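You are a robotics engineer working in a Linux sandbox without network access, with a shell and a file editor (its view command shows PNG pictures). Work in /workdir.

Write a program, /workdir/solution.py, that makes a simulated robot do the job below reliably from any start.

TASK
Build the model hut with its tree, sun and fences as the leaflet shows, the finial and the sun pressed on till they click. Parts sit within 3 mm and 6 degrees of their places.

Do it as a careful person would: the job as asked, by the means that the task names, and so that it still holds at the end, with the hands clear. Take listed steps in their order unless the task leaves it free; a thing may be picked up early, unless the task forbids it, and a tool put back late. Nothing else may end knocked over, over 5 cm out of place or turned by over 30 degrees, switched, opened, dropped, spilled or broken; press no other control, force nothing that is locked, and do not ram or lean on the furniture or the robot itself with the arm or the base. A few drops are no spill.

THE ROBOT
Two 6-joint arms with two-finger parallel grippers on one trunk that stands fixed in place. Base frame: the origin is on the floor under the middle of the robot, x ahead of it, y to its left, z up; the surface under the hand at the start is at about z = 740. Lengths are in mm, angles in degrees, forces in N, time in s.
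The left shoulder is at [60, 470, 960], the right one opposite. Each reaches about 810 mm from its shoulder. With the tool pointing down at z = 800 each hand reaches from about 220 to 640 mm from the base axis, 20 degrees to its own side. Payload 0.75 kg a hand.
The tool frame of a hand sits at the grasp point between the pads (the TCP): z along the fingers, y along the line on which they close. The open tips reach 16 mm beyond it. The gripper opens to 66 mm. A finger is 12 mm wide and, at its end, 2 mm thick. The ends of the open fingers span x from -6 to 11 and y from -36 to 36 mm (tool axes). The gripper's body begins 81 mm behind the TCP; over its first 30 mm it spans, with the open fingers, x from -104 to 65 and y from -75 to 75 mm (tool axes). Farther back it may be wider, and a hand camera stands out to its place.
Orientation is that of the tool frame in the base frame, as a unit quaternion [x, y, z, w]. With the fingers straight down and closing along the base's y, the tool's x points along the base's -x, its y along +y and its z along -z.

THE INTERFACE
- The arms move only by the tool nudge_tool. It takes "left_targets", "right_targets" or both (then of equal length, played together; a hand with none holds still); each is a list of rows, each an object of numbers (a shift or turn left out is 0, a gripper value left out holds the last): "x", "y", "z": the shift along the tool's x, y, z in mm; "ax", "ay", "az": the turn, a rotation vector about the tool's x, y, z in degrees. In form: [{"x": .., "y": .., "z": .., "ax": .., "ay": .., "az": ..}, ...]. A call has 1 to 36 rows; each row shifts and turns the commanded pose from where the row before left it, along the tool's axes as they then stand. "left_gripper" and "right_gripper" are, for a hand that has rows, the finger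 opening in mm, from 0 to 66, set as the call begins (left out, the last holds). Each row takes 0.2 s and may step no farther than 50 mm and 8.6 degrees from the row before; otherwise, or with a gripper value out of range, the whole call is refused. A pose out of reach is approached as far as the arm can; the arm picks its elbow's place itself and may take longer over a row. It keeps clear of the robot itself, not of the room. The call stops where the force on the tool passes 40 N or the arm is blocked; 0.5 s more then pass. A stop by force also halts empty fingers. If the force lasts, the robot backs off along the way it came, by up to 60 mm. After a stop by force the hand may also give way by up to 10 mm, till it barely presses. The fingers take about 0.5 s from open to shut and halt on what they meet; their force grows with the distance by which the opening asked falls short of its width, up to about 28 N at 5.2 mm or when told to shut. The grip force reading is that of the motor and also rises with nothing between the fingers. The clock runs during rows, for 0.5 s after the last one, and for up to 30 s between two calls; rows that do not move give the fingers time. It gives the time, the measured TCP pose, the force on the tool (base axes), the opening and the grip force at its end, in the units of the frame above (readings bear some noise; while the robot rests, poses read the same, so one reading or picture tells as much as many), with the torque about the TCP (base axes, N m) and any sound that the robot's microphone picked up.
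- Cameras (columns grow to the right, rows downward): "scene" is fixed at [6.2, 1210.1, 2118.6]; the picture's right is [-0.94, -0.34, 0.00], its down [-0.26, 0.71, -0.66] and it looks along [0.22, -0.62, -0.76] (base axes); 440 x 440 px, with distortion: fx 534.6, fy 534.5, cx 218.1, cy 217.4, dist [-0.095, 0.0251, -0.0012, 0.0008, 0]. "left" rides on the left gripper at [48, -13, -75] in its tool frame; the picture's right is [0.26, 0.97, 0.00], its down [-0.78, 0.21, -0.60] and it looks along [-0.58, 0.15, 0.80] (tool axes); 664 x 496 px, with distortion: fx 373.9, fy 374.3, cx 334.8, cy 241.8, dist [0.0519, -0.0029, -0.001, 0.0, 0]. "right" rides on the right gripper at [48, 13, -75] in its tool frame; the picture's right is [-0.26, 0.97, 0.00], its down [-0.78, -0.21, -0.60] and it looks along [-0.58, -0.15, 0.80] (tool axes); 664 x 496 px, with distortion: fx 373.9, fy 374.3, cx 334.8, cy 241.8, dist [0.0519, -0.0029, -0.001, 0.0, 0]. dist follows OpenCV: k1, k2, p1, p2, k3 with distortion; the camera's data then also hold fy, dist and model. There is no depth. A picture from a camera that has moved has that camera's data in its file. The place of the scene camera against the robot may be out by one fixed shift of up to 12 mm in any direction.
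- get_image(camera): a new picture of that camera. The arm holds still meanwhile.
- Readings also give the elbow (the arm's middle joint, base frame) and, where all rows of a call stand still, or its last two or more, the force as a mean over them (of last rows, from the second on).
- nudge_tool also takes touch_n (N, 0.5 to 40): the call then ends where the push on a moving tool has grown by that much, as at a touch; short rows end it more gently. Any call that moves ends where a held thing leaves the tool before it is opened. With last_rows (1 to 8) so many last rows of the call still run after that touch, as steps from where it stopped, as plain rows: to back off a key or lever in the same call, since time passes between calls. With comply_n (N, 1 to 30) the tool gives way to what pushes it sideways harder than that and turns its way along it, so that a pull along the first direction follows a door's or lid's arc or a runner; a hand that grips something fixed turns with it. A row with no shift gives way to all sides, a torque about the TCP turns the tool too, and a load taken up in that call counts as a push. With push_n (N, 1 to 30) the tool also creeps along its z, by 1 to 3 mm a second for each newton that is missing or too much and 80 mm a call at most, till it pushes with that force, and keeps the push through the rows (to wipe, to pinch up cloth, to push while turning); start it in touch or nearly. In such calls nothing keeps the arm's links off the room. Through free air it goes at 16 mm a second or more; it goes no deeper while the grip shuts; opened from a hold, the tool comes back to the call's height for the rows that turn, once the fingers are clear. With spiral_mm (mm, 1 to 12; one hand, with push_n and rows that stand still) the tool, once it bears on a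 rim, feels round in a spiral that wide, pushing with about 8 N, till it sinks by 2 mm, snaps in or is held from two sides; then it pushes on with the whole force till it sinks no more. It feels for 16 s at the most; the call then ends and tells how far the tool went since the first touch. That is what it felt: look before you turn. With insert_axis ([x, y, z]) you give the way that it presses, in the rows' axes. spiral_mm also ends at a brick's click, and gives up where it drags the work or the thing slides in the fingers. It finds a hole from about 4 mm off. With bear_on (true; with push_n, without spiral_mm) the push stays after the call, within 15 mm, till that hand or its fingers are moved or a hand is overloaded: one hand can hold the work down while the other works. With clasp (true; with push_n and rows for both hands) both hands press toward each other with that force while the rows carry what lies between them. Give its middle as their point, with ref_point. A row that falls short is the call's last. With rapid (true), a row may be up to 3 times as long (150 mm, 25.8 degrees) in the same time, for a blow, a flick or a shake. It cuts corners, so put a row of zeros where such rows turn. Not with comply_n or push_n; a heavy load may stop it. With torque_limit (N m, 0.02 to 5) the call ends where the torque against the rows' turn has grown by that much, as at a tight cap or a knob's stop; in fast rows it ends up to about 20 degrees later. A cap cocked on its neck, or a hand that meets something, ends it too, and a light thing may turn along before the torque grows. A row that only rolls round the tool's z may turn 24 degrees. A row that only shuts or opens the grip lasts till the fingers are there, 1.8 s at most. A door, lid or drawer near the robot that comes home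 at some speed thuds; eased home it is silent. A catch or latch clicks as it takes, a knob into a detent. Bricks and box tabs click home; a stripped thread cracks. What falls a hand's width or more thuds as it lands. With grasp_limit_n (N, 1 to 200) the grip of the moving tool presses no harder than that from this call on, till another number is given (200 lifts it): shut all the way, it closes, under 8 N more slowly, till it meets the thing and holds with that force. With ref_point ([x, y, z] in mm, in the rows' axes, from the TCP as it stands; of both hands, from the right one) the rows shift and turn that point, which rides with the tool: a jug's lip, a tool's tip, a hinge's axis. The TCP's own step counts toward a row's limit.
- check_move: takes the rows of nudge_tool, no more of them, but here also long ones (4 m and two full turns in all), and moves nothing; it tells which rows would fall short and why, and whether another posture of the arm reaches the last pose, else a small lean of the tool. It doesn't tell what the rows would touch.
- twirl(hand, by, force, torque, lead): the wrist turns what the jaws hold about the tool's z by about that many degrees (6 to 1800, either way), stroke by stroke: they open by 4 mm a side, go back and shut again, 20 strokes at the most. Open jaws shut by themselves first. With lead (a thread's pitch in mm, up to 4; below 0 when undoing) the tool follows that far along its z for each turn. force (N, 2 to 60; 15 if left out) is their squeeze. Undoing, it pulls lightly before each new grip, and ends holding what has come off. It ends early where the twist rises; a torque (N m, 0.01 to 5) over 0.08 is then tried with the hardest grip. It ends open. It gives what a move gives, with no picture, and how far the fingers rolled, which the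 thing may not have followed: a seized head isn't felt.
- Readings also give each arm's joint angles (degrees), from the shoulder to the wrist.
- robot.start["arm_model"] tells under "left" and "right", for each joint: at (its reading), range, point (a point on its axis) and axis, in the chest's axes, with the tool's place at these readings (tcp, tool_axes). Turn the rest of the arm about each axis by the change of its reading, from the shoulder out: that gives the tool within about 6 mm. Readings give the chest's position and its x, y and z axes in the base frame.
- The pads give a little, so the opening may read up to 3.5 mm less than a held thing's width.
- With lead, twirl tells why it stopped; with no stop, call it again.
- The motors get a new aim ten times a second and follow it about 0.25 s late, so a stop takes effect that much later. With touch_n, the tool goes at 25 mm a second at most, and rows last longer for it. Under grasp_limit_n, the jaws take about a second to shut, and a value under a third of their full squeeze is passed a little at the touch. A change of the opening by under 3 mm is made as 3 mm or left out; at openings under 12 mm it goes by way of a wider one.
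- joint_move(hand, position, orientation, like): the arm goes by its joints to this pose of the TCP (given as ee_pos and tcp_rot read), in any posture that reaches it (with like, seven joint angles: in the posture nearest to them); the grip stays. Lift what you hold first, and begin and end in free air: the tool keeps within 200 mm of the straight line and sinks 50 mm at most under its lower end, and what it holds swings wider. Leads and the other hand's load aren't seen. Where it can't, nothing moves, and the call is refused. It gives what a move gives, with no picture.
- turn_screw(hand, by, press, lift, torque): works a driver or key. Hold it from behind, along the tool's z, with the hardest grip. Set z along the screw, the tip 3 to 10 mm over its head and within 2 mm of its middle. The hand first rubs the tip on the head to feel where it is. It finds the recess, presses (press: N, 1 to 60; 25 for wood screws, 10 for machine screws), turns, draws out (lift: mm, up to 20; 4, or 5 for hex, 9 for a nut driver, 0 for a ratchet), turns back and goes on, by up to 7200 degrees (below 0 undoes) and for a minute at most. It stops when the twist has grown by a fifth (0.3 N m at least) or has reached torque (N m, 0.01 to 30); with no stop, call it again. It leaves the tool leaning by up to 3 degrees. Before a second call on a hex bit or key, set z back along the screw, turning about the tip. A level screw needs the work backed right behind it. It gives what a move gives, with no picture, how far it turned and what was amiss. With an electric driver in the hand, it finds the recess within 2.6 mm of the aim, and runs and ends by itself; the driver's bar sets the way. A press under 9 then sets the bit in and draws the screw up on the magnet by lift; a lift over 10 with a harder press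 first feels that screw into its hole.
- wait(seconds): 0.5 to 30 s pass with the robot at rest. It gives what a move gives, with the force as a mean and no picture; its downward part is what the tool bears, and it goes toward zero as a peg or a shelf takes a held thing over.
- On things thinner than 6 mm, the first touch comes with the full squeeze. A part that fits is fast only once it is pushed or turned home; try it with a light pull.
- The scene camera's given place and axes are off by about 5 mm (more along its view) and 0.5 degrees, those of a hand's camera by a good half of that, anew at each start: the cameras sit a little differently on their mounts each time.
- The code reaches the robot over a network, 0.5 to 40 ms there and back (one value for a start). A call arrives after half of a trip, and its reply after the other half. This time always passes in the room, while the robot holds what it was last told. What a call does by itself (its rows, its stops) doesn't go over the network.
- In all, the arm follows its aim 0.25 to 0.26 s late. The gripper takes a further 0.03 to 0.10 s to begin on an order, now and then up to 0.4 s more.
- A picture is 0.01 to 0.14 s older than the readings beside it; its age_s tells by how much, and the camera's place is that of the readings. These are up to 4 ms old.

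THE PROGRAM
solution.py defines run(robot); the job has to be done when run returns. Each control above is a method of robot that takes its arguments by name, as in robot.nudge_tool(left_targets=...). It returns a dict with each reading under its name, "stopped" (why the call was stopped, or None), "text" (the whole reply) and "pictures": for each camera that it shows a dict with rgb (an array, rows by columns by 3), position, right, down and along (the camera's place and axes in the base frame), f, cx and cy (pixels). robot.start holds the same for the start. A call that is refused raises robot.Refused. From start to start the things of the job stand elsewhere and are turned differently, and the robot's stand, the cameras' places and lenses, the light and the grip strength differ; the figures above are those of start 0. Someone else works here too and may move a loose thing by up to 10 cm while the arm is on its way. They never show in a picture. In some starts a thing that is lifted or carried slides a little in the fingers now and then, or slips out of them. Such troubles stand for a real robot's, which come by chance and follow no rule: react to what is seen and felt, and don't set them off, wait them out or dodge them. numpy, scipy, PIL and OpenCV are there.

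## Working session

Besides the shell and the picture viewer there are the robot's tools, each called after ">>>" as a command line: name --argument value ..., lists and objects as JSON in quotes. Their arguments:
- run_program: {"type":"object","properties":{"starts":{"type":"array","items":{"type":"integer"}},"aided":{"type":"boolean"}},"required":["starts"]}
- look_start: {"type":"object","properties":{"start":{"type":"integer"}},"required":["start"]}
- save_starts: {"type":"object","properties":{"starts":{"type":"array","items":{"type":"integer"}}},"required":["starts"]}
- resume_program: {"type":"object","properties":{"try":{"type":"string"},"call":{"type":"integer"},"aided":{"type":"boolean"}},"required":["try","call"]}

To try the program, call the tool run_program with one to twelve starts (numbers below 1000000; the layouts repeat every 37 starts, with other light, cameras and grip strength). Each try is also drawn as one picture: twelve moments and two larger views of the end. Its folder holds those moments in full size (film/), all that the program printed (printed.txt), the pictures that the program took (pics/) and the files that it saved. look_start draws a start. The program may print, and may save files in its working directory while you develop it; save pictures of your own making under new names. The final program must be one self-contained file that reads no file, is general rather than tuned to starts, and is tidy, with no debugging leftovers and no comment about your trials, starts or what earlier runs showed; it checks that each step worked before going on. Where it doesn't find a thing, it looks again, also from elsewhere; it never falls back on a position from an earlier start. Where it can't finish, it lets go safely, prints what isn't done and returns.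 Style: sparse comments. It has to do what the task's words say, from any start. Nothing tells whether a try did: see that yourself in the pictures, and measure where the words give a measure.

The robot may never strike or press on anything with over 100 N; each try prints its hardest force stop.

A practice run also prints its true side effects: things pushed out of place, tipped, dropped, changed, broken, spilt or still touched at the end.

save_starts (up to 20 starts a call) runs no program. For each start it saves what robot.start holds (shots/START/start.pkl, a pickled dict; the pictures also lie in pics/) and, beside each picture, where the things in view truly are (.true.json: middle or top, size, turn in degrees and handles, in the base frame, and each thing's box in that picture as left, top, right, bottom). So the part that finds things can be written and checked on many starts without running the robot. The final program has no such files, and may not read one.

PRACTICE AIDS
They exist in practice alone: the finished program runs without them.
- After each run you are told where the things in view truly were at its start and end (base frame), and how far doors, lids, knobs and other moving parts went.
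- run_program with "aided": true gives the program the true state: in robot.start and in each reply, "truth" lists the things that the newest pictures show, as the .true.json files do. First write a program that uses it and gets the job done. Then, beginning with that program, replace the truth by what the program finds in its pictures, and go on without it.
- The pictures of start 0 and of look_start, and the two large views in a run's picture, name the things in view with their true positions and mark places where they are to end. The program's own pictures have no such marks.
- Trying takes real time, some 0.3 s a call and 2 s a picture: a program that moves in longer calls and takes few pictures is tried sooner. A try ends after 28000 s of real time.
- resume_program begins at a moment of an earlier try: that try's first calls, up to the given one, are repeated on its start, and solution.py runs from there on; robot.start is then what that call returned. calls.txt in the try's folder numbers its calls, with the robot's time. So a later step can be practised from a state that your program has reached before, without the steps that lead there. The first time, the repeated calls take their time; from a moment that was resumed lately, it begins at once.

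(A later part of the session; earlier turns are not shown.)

```bash
cd /workdir; cat src/d_vision.py
```

```text
# ---------------------------------------------------------------- pictures

# Hue from and to, saturation from and to, brightness from and to (the table being 1).
COLOURS = {'lawn': [(75, 113, 0.28, 1, 0.15, 9)],
           'leaf': [(110, 160, 0.22, 1, 0.15, 9)],
           'green': [(70, 165, 0.15, 1, 0.08, 9)],
           'red': [(-12, 19, 0.22, 1, 0.4, 9)],
           'brown': [(8, 29, 0.27, 0.9, 0.17, 1.6)],
           'olive': [(0, 68, 0.25, 0.9, 0.15, 1.3)],
           'orange': [(14, 34, 0.52, 1, 0.7, 9), (8, 32, 0.72, 1, 0.2, 9)],
           'wood': [(26, 60, 0.24, 0.58, 0.6, 9)],
           'yellow': [(34, 66, 0.53, 1, 0.3, 9), (49, 66, 0.33, 1, 1.3, 9)],
           'blue': [(170, 222, 0.11, 0.7, 0.3, 9)],
           'white': [(-60, 300, 0, 0.17, 1.15, 9)],
           'pale': [(-60, 300, 0, 0.24, 0.6, 9)],
           'cream': [(15, 75, 0.07, 0.33, 0.8, 9), (-60, 300, 0, 0.1, 1.3, 9)],
           'ivory': [(10, 80, 0.05, 0.5, 0.35, 9)],
           'black': [(-60, 300, 0, 0.4, 0, 0.62)]}
# Shade and the lawn's glow shift the colour of a part.
TINTED = {'brown': 'olive', 'white': 'pale', 'cream': 'ivory', 'leaf': 'green'}


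class Picture:
    def __init__(self, arm, data):
        self.arm, self.rgb, self.gap = arm, data['rgb'], arm.gap
        self.q = solve(arm.shoulder, camera_pose(data) @ inv(arm.mount))
        self.smooth = cv2.GaussianBlur(self.rgb.astype(np.float32), (0, 0), 0.6)
        self.focal = np.array([data['f'], data.get('fy', data['f'])])
        self.centre = np.array([data['cx'], data['cy']])
        self.distortion = np.array(data.get('dist', [0] * 5), float)
        self.size = np.array(self.rgb.shape[1::-1])
        self.hsv, self.masks = None, {}

    def pose(self):
        return self.arm.pose(self.q) @ self.arm.eye()

    def pixels(self, P):
        z = np.maximum(P[:, 2], 1)
        x, y = P[:, 0] / z, P[:, 1] / z
        r2 = np.minimum(x * x + y * y, 2.5)
        k1, k2, p1, p2, _ = self.distortion
        k = 1 + r2 * (k1 + k2 * r2)
        return np.c_[x * k + 2 * p1 * x * y + p2 * (r2 + 2 * x * x),
                     y * k + p1 * (r2 + 2 * y * y) + 2 * p2 * x * y] * self.focal + self.centre

    def project(self, P):
        return self.pixels(carry(inv(self.pose()), P))

    def inside(self, uv, margin=4):
        return ((uv > margin) & (uv < self.size - 1 - margin)).all(1)

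    def ground(self, uv, z):
        K = np.array([[self.focal[0], 0, self.centre[0]], [0, self.focal[1], self.centre[1]], [0, 0, 1]])
        flat = cv2.undistortPoints(np.asarray(uv, float).reshape(-1, 1, 2), K, self.distortion).reshape(-1, 2)
        T = self.pose()
        rays = level(flat, 1) @ T[:3, :3].T
        return T[:3, 3] + rays * ((z - T[2, 3]) / np.minimum(rays[:, 2], -1e-3))[:, None]

    def table_colour(self):
        uv = np.mgrid[4:self.size[0]:8, 4:self.size[1]:8].reshape(2, -1).T
        P, rgb = self.ground(uv, TABLE), self.smooth[uv[:, 1], uv[:, 0]]
        top = rgb.max(1)
        on_table = (P[:, 0] > 320) & (P[:, 0] < 950) & (np.abs(P[:, 1]) < 680)
        return rgb[on_table & (top > 72) & (top < 225) & (np.ptp(rgb, axis=1) < 0.2 * top)]

    def mask(self, colour):
        if self.hsv is None:
            table = self.table_colour()
            grey = np.median(table[:, 1]) if len(table) > 150 else 130
            self.hsv = cv2.cvtColor(cv2.GaussianBlur(self.smooth, (0, 0), 0.6)
                                    / self.arm.balance / np.float32(np.clip(grey, 100, 190)), cv2.COLOR_RGB2HSV)
            self.hsv[..., 0] = (self.hsv[..., 0] + 60) % 360 - 60
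        if colour not in self.masks:
            boxes = np.array(COLOURS[colour], float)
            self.masks[colour] = np.max([cv2.inRange(self.hsv, box[::2].copy(), box[1::2].copy()) for box in boxes], 0) // 255
            if colour == 'cream':  # It differs from the trays only by being paler than what is round it.
                saturation = self.hsv[..., 1]
                around = cv2.medianBlur(np.uint8(255 * np.where(self.hsv[..., 0] < 22, 0, saturation).clip(0, 1)), 101) / 255
                self.masks[colour] &= saturation < np.maximum(around - 0.04, 0.22)
        return self.masks[colour]

    def outlines(self, shape, T):
        """The convex outline of each block of a shape, in pixels."""
        T = inv(self.pose()) @ T
        blocks = [carry(T, P) for P in shape.corners]
        return [cv2.convexHull(self.pixels(P[P[:, 2] > 10]).astype(np.float32))[:, 0] for P in blocks if (P[:, 2] > 10).sum() > 2]

    def fingers(self):
        eye = inv(self.arm.eye())
        return [(FINGERS[side], eye @ frame((0, side * self.gap / 2, 0))) for side in (-1, 1)]

    def profiles(self, image, uv, normal, offsets):
        along = np.c_[-normal[:, 1], normal[:, 0]]
        return sum(cv2.remap(image, ((uv + k * along)[:, None] + offsets[None, :, None] * normal[:, None]).astype(np.float32),
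                             None, cv2.INTER_CUBIC, borderMode=cv2.BORDER_REPLICATE) for k in (-1, 0, 1)) / 3

    def sharp_edges(self, marks, reach):
        """For each mark, how far along its normal the nearest strong edge lies (nan for none)."""
        offsets = np.arange(-reach - 1, reach + 1.01, 0.5)
        colour = self.profiles(self.smooth, marks.uv, marks.normal, offsets)
        change = colour[:, 2:] - colour[:, :-2]
        strength = np.where((marks.kind == RIM)[:, None] & (change.sum(2) > 0), 0, norm(change))
        offsets, middle = offsets[1:-1], strength[:, 1:-1]
        peak = (middle >= strength[:, :-2]) & (middle > strength[:, 2:]) & (middle > 5)
        score = np.where(peak, middle ** 0.7 * np.exp(-0.5 * (offsets[1:-1] / (0.7 * reach)) ** 2), 0)
        k, i = score.argmax(1) + 1, np.arange(len(score))
        a, b, c = strength[i, k - 1], strength[i, k], strength[i, k + 1]
        return np.where(score.max(1) > 0, offsets[k] + 0.25 * (a - c) / np.minimum(a - 2 * b + c, -1e-6), np.nan)

    def colour_edges(self, marks, colour, reach):
        """The same for the place where the colour ends, which can be told from much farther off."""
        offsets = np.arange(-int(reach) - 3.5, int(reach) + 4)
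        total = np.cumsum(self.profiles(self.mask(colour).astype(np.float32), marks.uv, marks.normal, offsets), 1)
        drop = (2 * total[:, 3:-3] - total[:, :-6] - total[:, 6:]) / 3
        offsets = offsets[3:-3] + 0.5
        score = np.where(drop > 0.55, drop * np.exp(-0.5 * (offsets / (0.8 * reach)) ** 2), 0)
        return np.where((score.max(1) > 0) & marks.outline & marks.painted, offsets[score.argmax(1)], np.nan)

    def colour_shift(self, marks, colour, reach):
        """The same by the one shift of all marks that best puts the colour inside them."""
        used = marks.outline & marks.painted
        if used.sum() < 8:
            return np.full(marks.count, np.nan)
        uv, normal = (v[used][::1 + used.sum() // 120] for v in (marks.uv, marks.normal))
        depth = np.clip(0.07 * np.sqrt(np.abs(np.linalg.eigvalsh(np.cov(uv.T))[0])), 1.5, 7)
        soft = cv2.GaussianBlur(self.mask(colour).astype(np.float32), (0, 0), depth * 0.7)
        steps = np.linspace(-reach, reach, 2 * int(reach / max(2, depth / 2)) + 1)
        shifts = np.array(list(itertools.product(steps, steps)))
        inner, outer = (cv2.remap(soft, ((uv + k * normal)[None] + shifts[:, None]).astype(np.float32), None, cv2.INTER_LINEAR,
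                                  borderMode=cv2.BORDER_REPLICATE) for k in (-depth, depth))
        score = (inner - outer).mean(1) * np.exp(-0.3 * (norm(shifts) / reach) ** 2)
        return marks.normal @ shifts[score.argmax()] if score.max() > 0.1 else np.full(marks.count, np.nan)


class Marks:
    """Points along the edges of a shape that a picture should show; T takes the shape into the camera's frame."""

    def __init__(self, picture, shape, T, screens, floor=-np.inf, spacing=4):
        E = shape.edges
        to_eye = unit(inv(T)[:3, 3] - E[:, :3])
        f1, f2 = (to_eye * E[:, 6:9]).sum(1), (to_eye * E[:, 9:12]).sum(1)
        outline = ((f1 > 0) != (f2 > 0)) & (E[:, 12] != RIM)
        shown = np.where(E[:, 12] == RIM, f1 > 0.15, outline | ((E[:, 12] == CREASE) & (f1 > 0)))
        e = np.flatnonzero(shown & (E[:, :3] @ T[2, :3] + T[2, 3] > 15) & (E[:, 3:6] @ T[2, :3] + T[2, 3] > 15))
        length = np.minimum(norm(picture.pixels(carry(T, E[e, :3])) - picture.pixels(carry(T, E[e, 3:6]))), 600) + 1e-9
        total = np.r_[0, np.cumsum(length)]
        at = np.arange(spacing / 2, total[-1], spacing)
        k = np.searchsorted(total, at) - 1
        share, e, length = (at - total[k]) / length[k], e[k], length[k]
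        local = E[e, :3] + share[:, None] * (E[e, 3:6] - E[e, :3])
        both = E[e, 6:9] + E[e, 9:12]
        grazing = unit(np.cross(E[e, 3:6] - E[e, :3], inv(T)[:3, 3] - local))
        outward = np.where(outline[e, None], grazing * np.sign((grazing * both).sum(1, keepdims=True)), unit(both))
        rounding = shape.bevel * (E[e, 12:13] == CREASE)
        local = local + rounding * (outward - 2 * both / np.maximum((both * both).sum(1, keepdims=True), 0.5))
        P = carry(T, local)
        uv = picture.pixels(P)
        keep = picture.inside(uv) & (local[:, 2] > floor) & ((length < 12) | (np.minimum(share, 1 - share) * length > 1.5))
        for screen, S in screens:
            if keep.any():
                back = inv(S)
                keep[keep] = ~screen.hides(back[:3, 3], carry(back, P[keep]))
        e, P, self.local, self.uv = e[keep], P[keep], local[keep], uv[keep]
        self.scale = picture.focal[0] / P[:, 2]
        self.kind, self.outline, self.painted = E[e, 12], outline[e], E[e, 13] > 0
        self.blur = np.where(self.outline | (self.kind == RIM), 0.08, 0.1 + 0.45 * shape.bevel) * self.scale
        gradient = np.stack([(picture.pixels(P + 0.01 * T[:3, k]) - self.uv) / 0.01 for k in range(3)], 2)
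        along = unit(np.einsum('nij,nj->ni', gradient, E[e, 3:6] - E[e, :3]))
        normal = np.c_[along[:, 1], -along[:, 0]]
        outward = np.where((self.kind == RIM)[:, None], E[e, 9:12], E[e, 6:9] + E[e, 9:12])
        self.normal = normal * np.where(np.einsum('ni,nij,nj->n', normal, gradient, outward) < 0, -1, 1)[:, None]
        pull = np.einsum('ni,nij->nj', self.normal, gradient)
        self.rows = np.c_[pull, np.cross(self.local, pull) * DEG]
        self.count = len(e)
        self.alone = np.ones(len(e), bool)

    def support(self, picture, colour):
        """How well the picture bears the marks out, from 0 to 1."""
        hit = np.abs(picture.sharp_edges(self, 3)) < np.maximum(1, 0.25 * self.scale + self.blur)
        inner, outer = ((self.uv + k * self.normal).round().astype(int).T[::-1] for k in (-2.5, 2.5))
        weight = np.where(self.outline | (self.kind == RIM), 1, 0.3) * np.where(self.alone, 1, 0.2)
        weight = weight * np.where(picture.mask('black')[tuple(outer)] & self.outline, 0.4, 1)
        paint = picture.mask(TINTED.get(colour, colour))[tuple(inner)][self.outline & self.painted]
        return np.average(hit, weights=weight) * (min(1, 0.3 + 1.4 * paint.mean()) if len(paint) > 8 else 1)


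def single_out(all_marks):
    """Flags the marks that have another edge so near that the two could be mixed up."""
    uv, normal, outline = (np.concatenate([getattr(m, name) for m in all_marks]) for name in ('uv', 'normal', 'outline'))
    owner = np.concatenate([np.full(m.count, k) for k, m in enumerate(all_marks)])
    pairs = cKDTree(uv).query_pairs(3.6, output_type='ndarray')
    i, j = np.r_[pairs, pairs[:, ::-1]].T
    beside = np.abs(((uv[j] - uv[i]) * normal[i]).sum(1)) > 0.9
    alone = np.ones(len(uv), bool)
    alone[i[(owner[i] != owner[j]) | (beside & (outline[j] | ~outline[i]))]] = False
    for k, marks in enumerate(all_marks):
        marks.alone = alone[owner == k]


# ---------------------------------------------------------------- the world

FLAT = np.array([1, 1, 0, 0, 0, 1.0])
MODEL_ERROR = np.diag(np.r_[[0.1] * 3, [0.06] * 3] ** 2)


class Body:
    def __init__(self, kind, at=None, parent=None, T=None):
        self.kind, self.shape, self.at, self.parent, self.T = kind, kind.shape, at, parent, T
        self.sure = False

    def pose(self):
        return self.T if self.parent is None else self.parent.pose() @ self.T

    def middle(self):
        return carry(self.pose(), self.shape.middle)

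    def misfit(self, T):
        """How far the body is from a pose, as a share of the 3 mm and 6 degrees that are allowed."""
        off = inv(T) @ self.pose()
        turned_by = min(norm(rotvec((off @ spin)[:3, :3])) for spin in self.kind.spins) if self.kind.turns else angle(off[:3, 2], UP)
        return max(norm(carry(off, self.shape.middle) - self.shape.middle) / 3, turned_by / 6)

    def jacobian(self, size):
        J = np.zeros((6, size)) if self.parent is None else self.parent.jacobian(size)
        if self.at:
            J[:, self.at] += adjoint(self.pose())
        return J


class World:
    """A Kalman filter over the errors of both arms and the poses of all things, fed with edges from pictures."""

    def __init__(self, robot):
        n = len(ARM_SIGMA)
        self.arms = [Arm(side, robot, slice(k * n, (k + 1) * n)) for k, side in enumerate(('left', 'right'))]
        self.arms[0].other, self.arms[1].other = self.arms[1], self.arms[0]
        kinds = [LAWN, TRAY, TRAY] + [entry[0] for entry in PACKING]
        self.bodies = [Body(kind, slice(2 * n + 6 * k, 2 * n + 6 * k + 6)) for k, kind in enumerate(kinds)]
        self.lawn, self.parts = self.bodies[0], self.bodies[3:]
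        self.trays = {'left': self.bodies[1], 'right': self.bodies[2]}
        self.size = 2 * n + 6 * len(kinds)
        self.cov = np.diag(np.r_[ARM_SIGMA, ARM_SIGMA, np.zeros(6 * len(kinds))] ** 2)
        self.boards, self.leaflet, self.filled = self.bodies[:3], None, {}

    def known(self):
        return [b for b in self.bodies if b.T is not None]

    def loose(self):
        return [part for part in self.parts if part not in self.filled.values()]

    def carriers(self, seat):
        return [self.filled.get(SEATS[k]) for k in seat.on]

    def stack(self, seat):
        """The filled seats that lie one over another at a seat's place, from the bottom up."""
        return [other for other in SEATS if other in self.filled and norm((other.T - seat.T)[:2, 3]) < 1]

    def neighbours(self, seat):
        return [part for other, part in self.filled.items() if other is not seat and norm((other.T - seat.T)[:2, 3]) < 95]

    def seat_pose(self, seat):
        """Where a seat is, going by the tops of the parts that carry it."""
        lawn = self.lawn.pose()
        if not seat.on:
            return lawn @ seat.T
        planned, found = [], []
        for k, carrier in zip(seat.on, self.carriers(seat)):
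            top = (0, 0, carrier.shape.points[:, 2].max())
            planned.append(carry(SEATS[k].T, top))
            found.append(carry(inv(lawn) @ carrier.pose(), top))
        shift = np.mean(found, 0) - np.mean(planned, 0)
        yaw = wrap(heading(found[1] - found[0]) - heading(planned[1] - planned[0])) if len(seat.on) == 2 else 0
        return lawn @ frame(shift) @ seat.T @ turn(rz(yaw))

    def homes(self, part):
        """The free pockets and seats that could hold a part, each with the board that it belongs to."""
        homes = [(self.trays[tray].pose() @ frame(at, rz(yaw)), self.trays[tray])
                 for kind, tray, at, yaw in PACKING if kind is part.kind and at[2]]
        homes += [(self.seat_pose(seat), self.lawn) for seat in SEATS if seat.kind is part.kind and all(self.carriers(seat))]
        twins = [b for b in self.parts if b.sure and b is not part and b.kind is part.kind]
        return [(T, board) for T, board in homes if not any(b.misfit(T) < 2 for b in twins)]

    def put(self, body, T, sigma, parent=None, axes=None):
        """Sets a body's pose afresh; sigma is about its own axes, or about those of the frame axes."""
        body.parent, body.T = parent, T if parent is None else inv(parent.pose()) @ T
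        self.cov[body.at, :] = self.cov[:, body.at] = 0
        self.loosen(body, sigma, axes)

    def loosen(self, body, sigma, axes=None, along=()):
        """Allows for an unknown shift of a body, which takes the bodies in along with it."""
        A, axes = np.zeros((self.size, 6)), body.pose() if axes is None else axes
        for b in (body, *along):
            A[b.at] = adjoint(inv(b.pose()) @ axes) * sigma
        self.cov += A @ A.T

    def respin(self, body, spin):
        """Turns a body's axes by a spin that leaves its looks the same."""
        body.T = body.T @ spin
        A = np.eye(self.size)
        A[body.at, body.at] = adjoint(inv(spin))
        self.cov = A @ self.cov @ A.T

    def spread(self, body, other=None):
        """Standard deviations of a body's pose in its own axes, against another body or arm."""
        J = body.jacobian(self.size) - (0 if other is None else other.jacobian(self.size))
        J = adjoint(inv(body.pose())) @ J
        return np.sqrt(np.maximum(np.diag(J @ self.cov @ J.T), 0))

    def save(self):
        return [a.par.copy() for a in self.arms], [(b.parent, b.T) for b in self.bodies], self.cov.copy()

    def restore(self, saved, shift=None):
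        for arm, par in zip(self.arms, saved[0]):
            arm.par = par + (0 if shift is None else shift[arm.at])
        for body, (parent, T) in zip(self.bodies, saved[1]):
            body.parent, body.T = parent, T if shift is None or T is None else T @ twist(shift[body.at])
        self.cov = saved[2].copy()

    def fade(self, arm, errors, keep):
        """Keeps only a share of what is known about some of an arm's errors."""
        at = slice(arm.at.start + errors.start, arm.at.start + errors.stop)
        self.cov[at, :] *= keep
        self.cov[:, at] *= keep
        self.cov[at, at] += np.diag((1 - keep ** 2) * ARM_SIGMA[errors] ** 2)
        arm.par[errors] *= keep

    def drift(self, arm, q):
        self.fade(arm, DRIFT, math.exp(-norm(q - arm.seen_from) / 30))
        arm.seen_from = q

    def screens(self, picture, bodies):
        back = inv(picture.pose())
        shapes = [(b.shape, b.pose()) for b in self.known() if b.sure or b in self.boards or b in bodies]
        return [(shape, back @ T) for shape, T in shapes + picture.arm.other.shapes()] + picture.fingers()

    def marks(self, picture, body, screens):
        T = inv(picture.pose()) @ body.pose()
        direction = unit(carry(T, body.shape.middle))
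        half = math.asin(min(1, body.shape.radius / norm(carry(T, body.shape.middle)))) / DEG
        near = []
        for shape, S in screens:
            middle = carry(S, shape.middle)
            if norm(middle) < shape.radius or angle(middle, direction) < half + math.asin(shape.radius / norm(middle)) / DEG:
                near.append((shape, S))
        sunk = -body.T[2, 3] if body.parent in self.boards else 0
        return Marks(picture, body.shape, T, near if body.at else [], sunk + 3 if sunk > 5 else -np.inf)

    def sightings(self, picture, bodies):
        arm = picture.arm
        camera = arm.jacobian(self.size, picture.q)
        camera[:, arm.at.start + MOUNT.start:arm.at.start + MOUNT.stop] = adjoint(picture.pose())
        screens = self.screens(picture, bodies)
        found = [(body, self.marks(picture, body, screens)) for body in bodies]
        found = [(body, marks) for body, marks in found if marks.count >= 10]
        if found:
            single_out([marks for _, marks in found])
        return [(body, marks, adjoint(inv(body.pose())) @ (body.jacobian(self.size) - camera)) for body, marks in found]

    def align(self, picture, bodies):
        saved, shift, gain = self.save(), np.zeros(self.size), np.eye(self.size)
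        doubt = {}
        for body, marks, J in self.sightings(picture, bodies):
            doubt[body] = 3 * np.percentile(np.sqrt(np.abs((marks.rows @ (J @ self.cov @ J.T) * marks.rows).sum(1))), 80)
        widest = max(doubt.values(), default=0)
        for limit in (70, 20, 13, 9, 6, 4, 3, 2, 2):
            if not doubt or (widest < 9 if limit == 70 else limit > max(4, widest / 2)):
                continue
            terms = []
            for body, marks, J in self.sightings(picture, doubt):
                reach = max(2, min(limit, math.ceil(doubt[body])))
                if reach <= 4:
                    offset = np.where(marks.alone, picture.sharp_edges(marks, reach), np.nan)
                elif limit == 70:
                    offset, reach = picture.colour_shift(marks, body.shape.colour, reach), max(5, reach / 2)
                else:
                    offset = picture.colour_edges(marks, body.shape.colour, reach)
                found = np.isfinite(offset)
                terms.append((marks.rows[found], offset[found] + marks.rows[found] @ (J @ shift), J, reach, marks.blur[found]))
            for scale in (1, 0.5, 0.25, 0.25):
                H, g = np.zeros((self.size, self.size)), np.zeros(self.size)
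                for rows, offset, J, reach, blur in terms:
                    miss = (offset - rows @ (J @ shift)) / np.hypot(scale * reach, blur)
                    weight = 1 / (1 + miss ** 2) / (max(0.6, reach / 2.5) ** 2 + 4 * blur ** 2)
                    h = rows.T @ (rows * weight[:, None])
                    soften = np.linalg.inv(np.eye(6) + h @ MODEL_ERROR)
                    H += J.T @ soften @ h @ J
                    g += J.T @ soften @ rows.T @ (weight * offset)
                gain = np.eye(self.size) + saved[2] @ H
                shift = np.linalg.solve(gain, saved[2] @ g)
            self.restore(saved, shift)
        cov = np.linalg.solve(gain, saved[2])
        self.cov = (cov + cov.T) / 2
        return {body: marks.support(picture, body.shape.colour) for body, marks, _ in self.sightings(picture, doubt)}

    def update(self, picture, bodies):
        """Fits the bodies to the picture, leaving out those that it does not bear out; gives each one's support."""
        self.drift(picture.arm, picture.q)
        self.drift(picture.arm.other, picture.arm.other.q)
        saved, bodies, support = self.save(), [b for b in bodies if b.T is not None], {}
        while bodies:
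            result = self.align(picture, bodies)
            support.update(result)
            good = [b for b in result if result[b] >= b.kind.seen]
            if len(good) == len(result):
                break
            self.restore(saved)
            bodies = good
        return support

    def see_fingers(self, picture):
        arm = picture.arm
        now, arm.q = arm.q, picture.q
        fingers = [Body(Kind('finger', FINGERS[side], 1), None, arm, frame((0, side * picture.gap / 2, 0))) for side in (-1, 1)]
        saved = self.save()
        good = min(self.align(picture, fingers).values(), default=0) > 0.85
        if not good:
            self.restore(saved)
        arm.q = now
        return good

    def attempt(self, picture, body, T, sigma):
        """Tries a guess at a body's pose against a picture; gives the support and the state that goes with it."""
        saved = self.save()
        self.put(body, T, sigma)
        support = self.align(picture, [body]).get(body, 0)
        result = self.save()
        self.restore(saved)
        return support, result

    def plan_view(self, pictures, z, colours):
        """Votes of the pictures over a 4 mm grid at height z: the sum of the weights of the colours seen there."""
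        grid = np.mgrid[150:800:4, -800:800:4]
        P, votes, count = level(grid.reshape(2, -1).T, z), 0, 1e-3
        for picture in pictures:
            uv = picture.project(P).round().astype(int)
            inside = picture.inside(uv, 0)
            u, v = uv[inside].T
            vote, seen = np.zeros((2, len(P)))
            seen[inside] = 1 - picture.mask('black')[v, u]
            vote[inside] = sum(weight * picture.mask(colour)[v, u].astype(float) for colour, weight in colours.items()) - 1
            votes, count = votes + vote * seen, count + seen
        return (votes / count).reshape(grid.shape[1:]).astype(np.float32), grid

    def best_place(self, pictures, box, z, colours, yaws, side, open_behind=False):
        """Where the box holds the most votes and has the fewest round it."""
        votes, grid = self.plan_view(pictures, z, colours)
        patch = np.mgrid[-248:249:4, -248:249:4].transpose(1, 2, 0)
        best = (-np.inf,)
        for yaw in yaws:
            local = patch @ rz(yaw)[:2, :2]
            outside = np.maximum(box[:2] - local, local - box[2:]).max(2)
            border = (outside < 24) & ((local[..., 0] < box[2]) | (not open_behind))
            template = np.where(outside < 0, 1, np.where(border, -1, 0)).astype(np.float32)
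            score = cv2.filter2D(votes, -1, template, borderType=cv2.BORDER_CONSTANT) - 1e4 * (grid[1] * side < 0)
            at = np.unravel_index(score.argmax(), score.shape)
            best = max(best, (score[at], grid[0][at], grid[1][at], yaw))
        return frame((best[1], best[2], z), rz(best[3]))

    def find_board(self, board, pictures):
        if board is self.lawn:
            search = TABLE + 26, {'lawn': 2}, range(0, 180, 5), 0
        else:
            colours = {'wood': 2, 'yellow': 1.2, 'red': 1.2, 'leaf': 1.2, 'brown': 0.6}
            search = TABLE + 18, colours, range(-30, 31, 3), pictures[0].arm.sign
        half = board.shape.points.max(0)[:2]
        place = self.best_place(pictures, np.r_[-half, half], *search)
        guesses = [place, place @ turn(rz(180))] if board is self.lawn else [place]
        doubt = 8 + 3 * self.spread(Body(board.kind, None, pictures[0].arm, EYE))[3:].max()
        results = [self.attempt(picture, board, T, FLAT * (doubt, doubt, 0, 0, 0, 4)) for T in guesses for picture in pictures
                   if picture.inside(picture.project(T[None, :3, 3]), 20).all() and (board.T is None or T[:3, 0] @ board.T[:3, 0] > 0)]
        support, state = max(results, key=lambda r: r[0], default=(0, None))
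        if support >= board.kind.seen:
            self.restore(state)

    def find_leaflet(self, pictures):
        front_strip = np.array([0, -216, 24, 216])
        self.leaflet = LEAFLET, self.best_place(pictures, front_strip, TABLE, {'white': 2}, range(-20, 21, 2), 0, True)
```

```bash
cd /workdir; cat src/f_look.py
```

```text
# ---------------------------------------------------------------- looking

CLEARLY = 0.75
NUDGED = FLAT * (0.4, 0.4, 0, 0, 0, 0.15)
SWAY, SHIFT = np.array([0.1, 0.1, 0, 0.35, 0.35, 0]), np.array([0.5, 0.5, 0, 0.1, 0.1, 0])
# Where each camera aims across the table, from how far, and with what tilt and roll.
OVERVIEW = {'left': [(70, 430, -5, 0), (70, 380, 0, -45), (240, 380, -20, 30),
                     (400, 400, -25, 0), (400, 380, -15, 60), (560, 380, -20, -40)],
            'right': [(70, 400, 10, 0), (70, 340, 25, 45), (-100, 380, -10, -30),
                      (-270, 400, -25, 0), (-270, 380, -15, -60), (-430, 380, -20, 40)]}


class Surveyor:
    """Moves the cameras about and keeps the world up to date."""

    def __init__(self, robot):
        self.robot, self.world = robot, World(robot)
        self.arms, self.lawn = self.world.arms, self.world.lawn
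        self.rounds, self.random = 0, np.random.default_rng(1)

    def picture(self, arm):
        picture = Picture(arm, self.robot.get_image(camera=arm.side)['pictures'][arm.side])
        arm.q = picture.q
        return picture

    def travel(self, arm, q, gap=None):
        if not self.reaches(arm, q, gap):
            self.park(arm.other)
            if not self.reaches(arm, q, gap):
                raise Trouble('no free way for the %s arm' % arm.side)

    def reaches(self, arm, q, gap=66):
        """Takes an arm to q if there is a way."""
        gap = None if arm.held else gap
        stations = q is not None and route(self.world, arm, q, max(gap or 0, arm.gap))
        if stations:
            arm.catch_up()
            self.checked(arm, arm.sweep(stations, gap=gap, rest=1))
            arm.catch_up()
        return bool(stations)

    def checked(self, arm, done):
        part = arm.held
        if part and arm.gap < 0.75 * arm.held_width - 1:
            arm.held = part.parent = part.T = None
            part.sure = False
            raise Trouble('the %s slipped out of the fingers' % part.kind.name)
        if not done:
            raise Trouble('the arm was stopped')

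    def park(self, arm):
        """Takes an arm to its own side; the other one goes first where it is in the way."""
        for mover in (arm, arm.other, arm):
            q = mover.joints(frame((300, 470 * mover.sign, 1060), DOWN))
            if (norm(q - mover.q) < 8 or self.reaches(mover, q, None)) and mover is arm:
                return
        raise Trouble('the %s arm cannot get out of the way' % arm.side)

    def overview(self, arm):
        """Pictures of an arm's half of the table, from other places each round."""
        self.park(arm.other)
        pictures = []
        for view in OVERVIEW[arm.side]:
            for scatter in (self.rounds > 1, 0.5, 0):
                x, y, distance, tilt, roll = (470, *view) + scatter * self.random.normal(0, (30, 25, 15, 5, 20))
                target = np.array([x, y, TABLE + 20])
                R = rz(heading(target - arm.shoulder)) @ ry(-tilt) @ DOWN @ rz(roll)
                gaze = unit(np.array([-0.5, 0.135 * arm.sign, 0.86]))
                if self.reaches(arm, arm.joints(frame(target - R @ (distance * gaze + arm.mount[:3, 3]), R))):
                    pictures.append(self.picture(arm))
                    break
        if len(pictures) < 2:
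            raise Trouble('the %s hand cannot look round' % arm.side)
        greys = np.vstack([p.table_colour() for p in pictures])
        arm.balance = np.median(greys / greys[:, 1:2], 0).astype(np.float32)
        for picture in pictures[:3]:
            self.world.see_fingers(picture)
        return pictures

    def locate(self, board, pictures):
        world = self.world
        if board.T is not None:
            world.loosen(board, 2 * NUDGED)

        def seen():
            return max(world.update(p, [board]).get(board, 0) for p in pictures) >= board.kind.seen

        if not seen():
            world.find_board(board, pictures)
            if not seen() and (board is self.lawn or board.T is None):
                raise Trouble('the %s is not in sight' % board.kind.name)

    def confirm(self, part, pictures):
        """Tells whether the pictures agree with a part being where it is taken to be."""
        world, support = self.world, []
        for picture in pictures:
            saved = world.save()
            world.loosen(part, SETTLED)
            support += world.align(picture, [part]).values()
            world.restore(saved)
        return not support or np.sort(support)[-2:].mean() > part.kind.seen

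    def survey(self):
        """Looks over the whole table, and closely at each part that is not where it is taken to be."""
        world, pictures = self.world, []
        self.rounds += 1
        self.park(self.arms[1])
        for arm in self.arms:
            taken = self.overview(arm)
            self.locate(self.lawn, taken[:3])
            self.locate(world.trays[arm.side], taken[1:])
            pictures += taken
        if world.leaflet is None:
            world.find_leaflet(pictures)
            for part, (_, side, at, yaw) in zip(world.parts, PACKING):
                world.put(part, world.trays[side].pose() @ frame(at, rz(yaw)), POCKET if at[2] else LOOSE, world.trays[side])
                part.sure = True
        fast = [carrier for seat in world.filled for carrier in world.carriers(seat)] + [arm.held for arm in self.arms]
        missing = [part for part in world.parts if part not in fast and not (part.sure and self.confirm(part, pictures))]
        for part in missing:
            part.sure = False
        for part in sorted(missing, key=lambda p: -p.shape.radius):
            self.search(part, pictures)

    def search(self, part, pictures):
        world = self.world
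        leads = likely_places(world, pictures, part)
        if part.T is not None and all(norm(part.middle() - place) > 25 for place in leads[:2]):
            leads.insert(0 if part in world.filled.values() else 1, part.middle())
        if any(self.examine(part, place) for place in leads):
            world.filled = {seat: other for seat, other in world.filled.items() if other is not part}
        elif part in world.filled.values():
            part.sure = True

    def views(self, arm, place, distance, count, ignore=()):
        """Pictures of a place from several sides."""
        pictures, ways, liked = [], [], self.random.normal(0, 0.3, 3) * (self.rounds > 1)

        def wish(way):
            return abs(way[2] - 0.8) + way @ liked + sum(4 * max(0, 1 - angle(way, w) / 65) for w in ways)

        for _ in range(count):
            q = viewpoint(self.world, arm, place, distance, wish, ignore)
            if q is None:
                break
            ways.append(unit(carry(arm.pose(q), arm.mount[:3, 3]) - place))
            if self.reaches(arm, q):
                pictures.append(self.picture(arm))
                self.world.update(pictures[-1], self.world.boards)
        return pictures

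    def nearest_arm(self, place):
        arm = min(self.arms, key=lambda a: norm(a.shoulder - place))
        self.park(arm.other)
        return arm

    def examine(self, part, place):
        pictures = self.views(self.nearest_arm(place), place, 170 + part.shape.radius, 3, [part])
        part.sure = False
        for _ in range(1 + (part.kind is SUN)):  # Glare can hide its flat face until its outline is known.
            part.sure = len(pictures) > 1 and identify(self.world, pictures, part, place)
        return part.sure

    def refit(self, pictures, part, sigma, axes=None, seat=None):
        """Fits a part and those that carry its seat, allowing for wider shifts if need be; gives the part's support."""
        world, saved, best = self.world, self.world.save(), (-1,)
        others = world.neighbours(seat) if seat else []
        stacks = [[world.filled[s] for s in world.stack(SEATS[k]) if s is not seat] for k in (seat.on if seat else ())]
        riding = [part] * bool(seat and seat.over_peg and part.parent is self.lawn)
        watched, weak = [part] + [stack[-1] for stack in stacks], []
        for widening in (1, 4, 10):
            world.loosen(part, (widening if part in weak else 1) * sigma, axes)
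            for board in world.boards:
                world.loosen(board, min(widening, 2.5) * NUDGED)
            for other in others:
                world.loosen(other, 0.4 * SETTLED)
            for foot, *above in stacks:
                scale = min(widening, 3 if foot.kind.turns else 7) if set(weak) & {foot, *above, *riding} else 1
                world.loosen(foot, scale * (SHIFT if foot.kind is LARGE_ROOF else SWAY), along=above + riding)
            results = [world.update(p, [*world.boards, part, *others]) for p in pictures]
            support = {b: [r[b] for r in results if b in r] or [int(b is not part)] for b in watched}
            means = [np.mean(s) for s in support.values()]
            if np.mean(means) > best[0] + 0.008 * widening:
                best = np.mean(means), means, world.save()
            world.restore(saved)
            weak = weak or [b for b in watched if min(support[b]) < CLEARLY]
            if not weak or widening > 1 and min(best[1]) > CLEARLY:
                break
        world.restore(best[2])
        return best[1][0]
```

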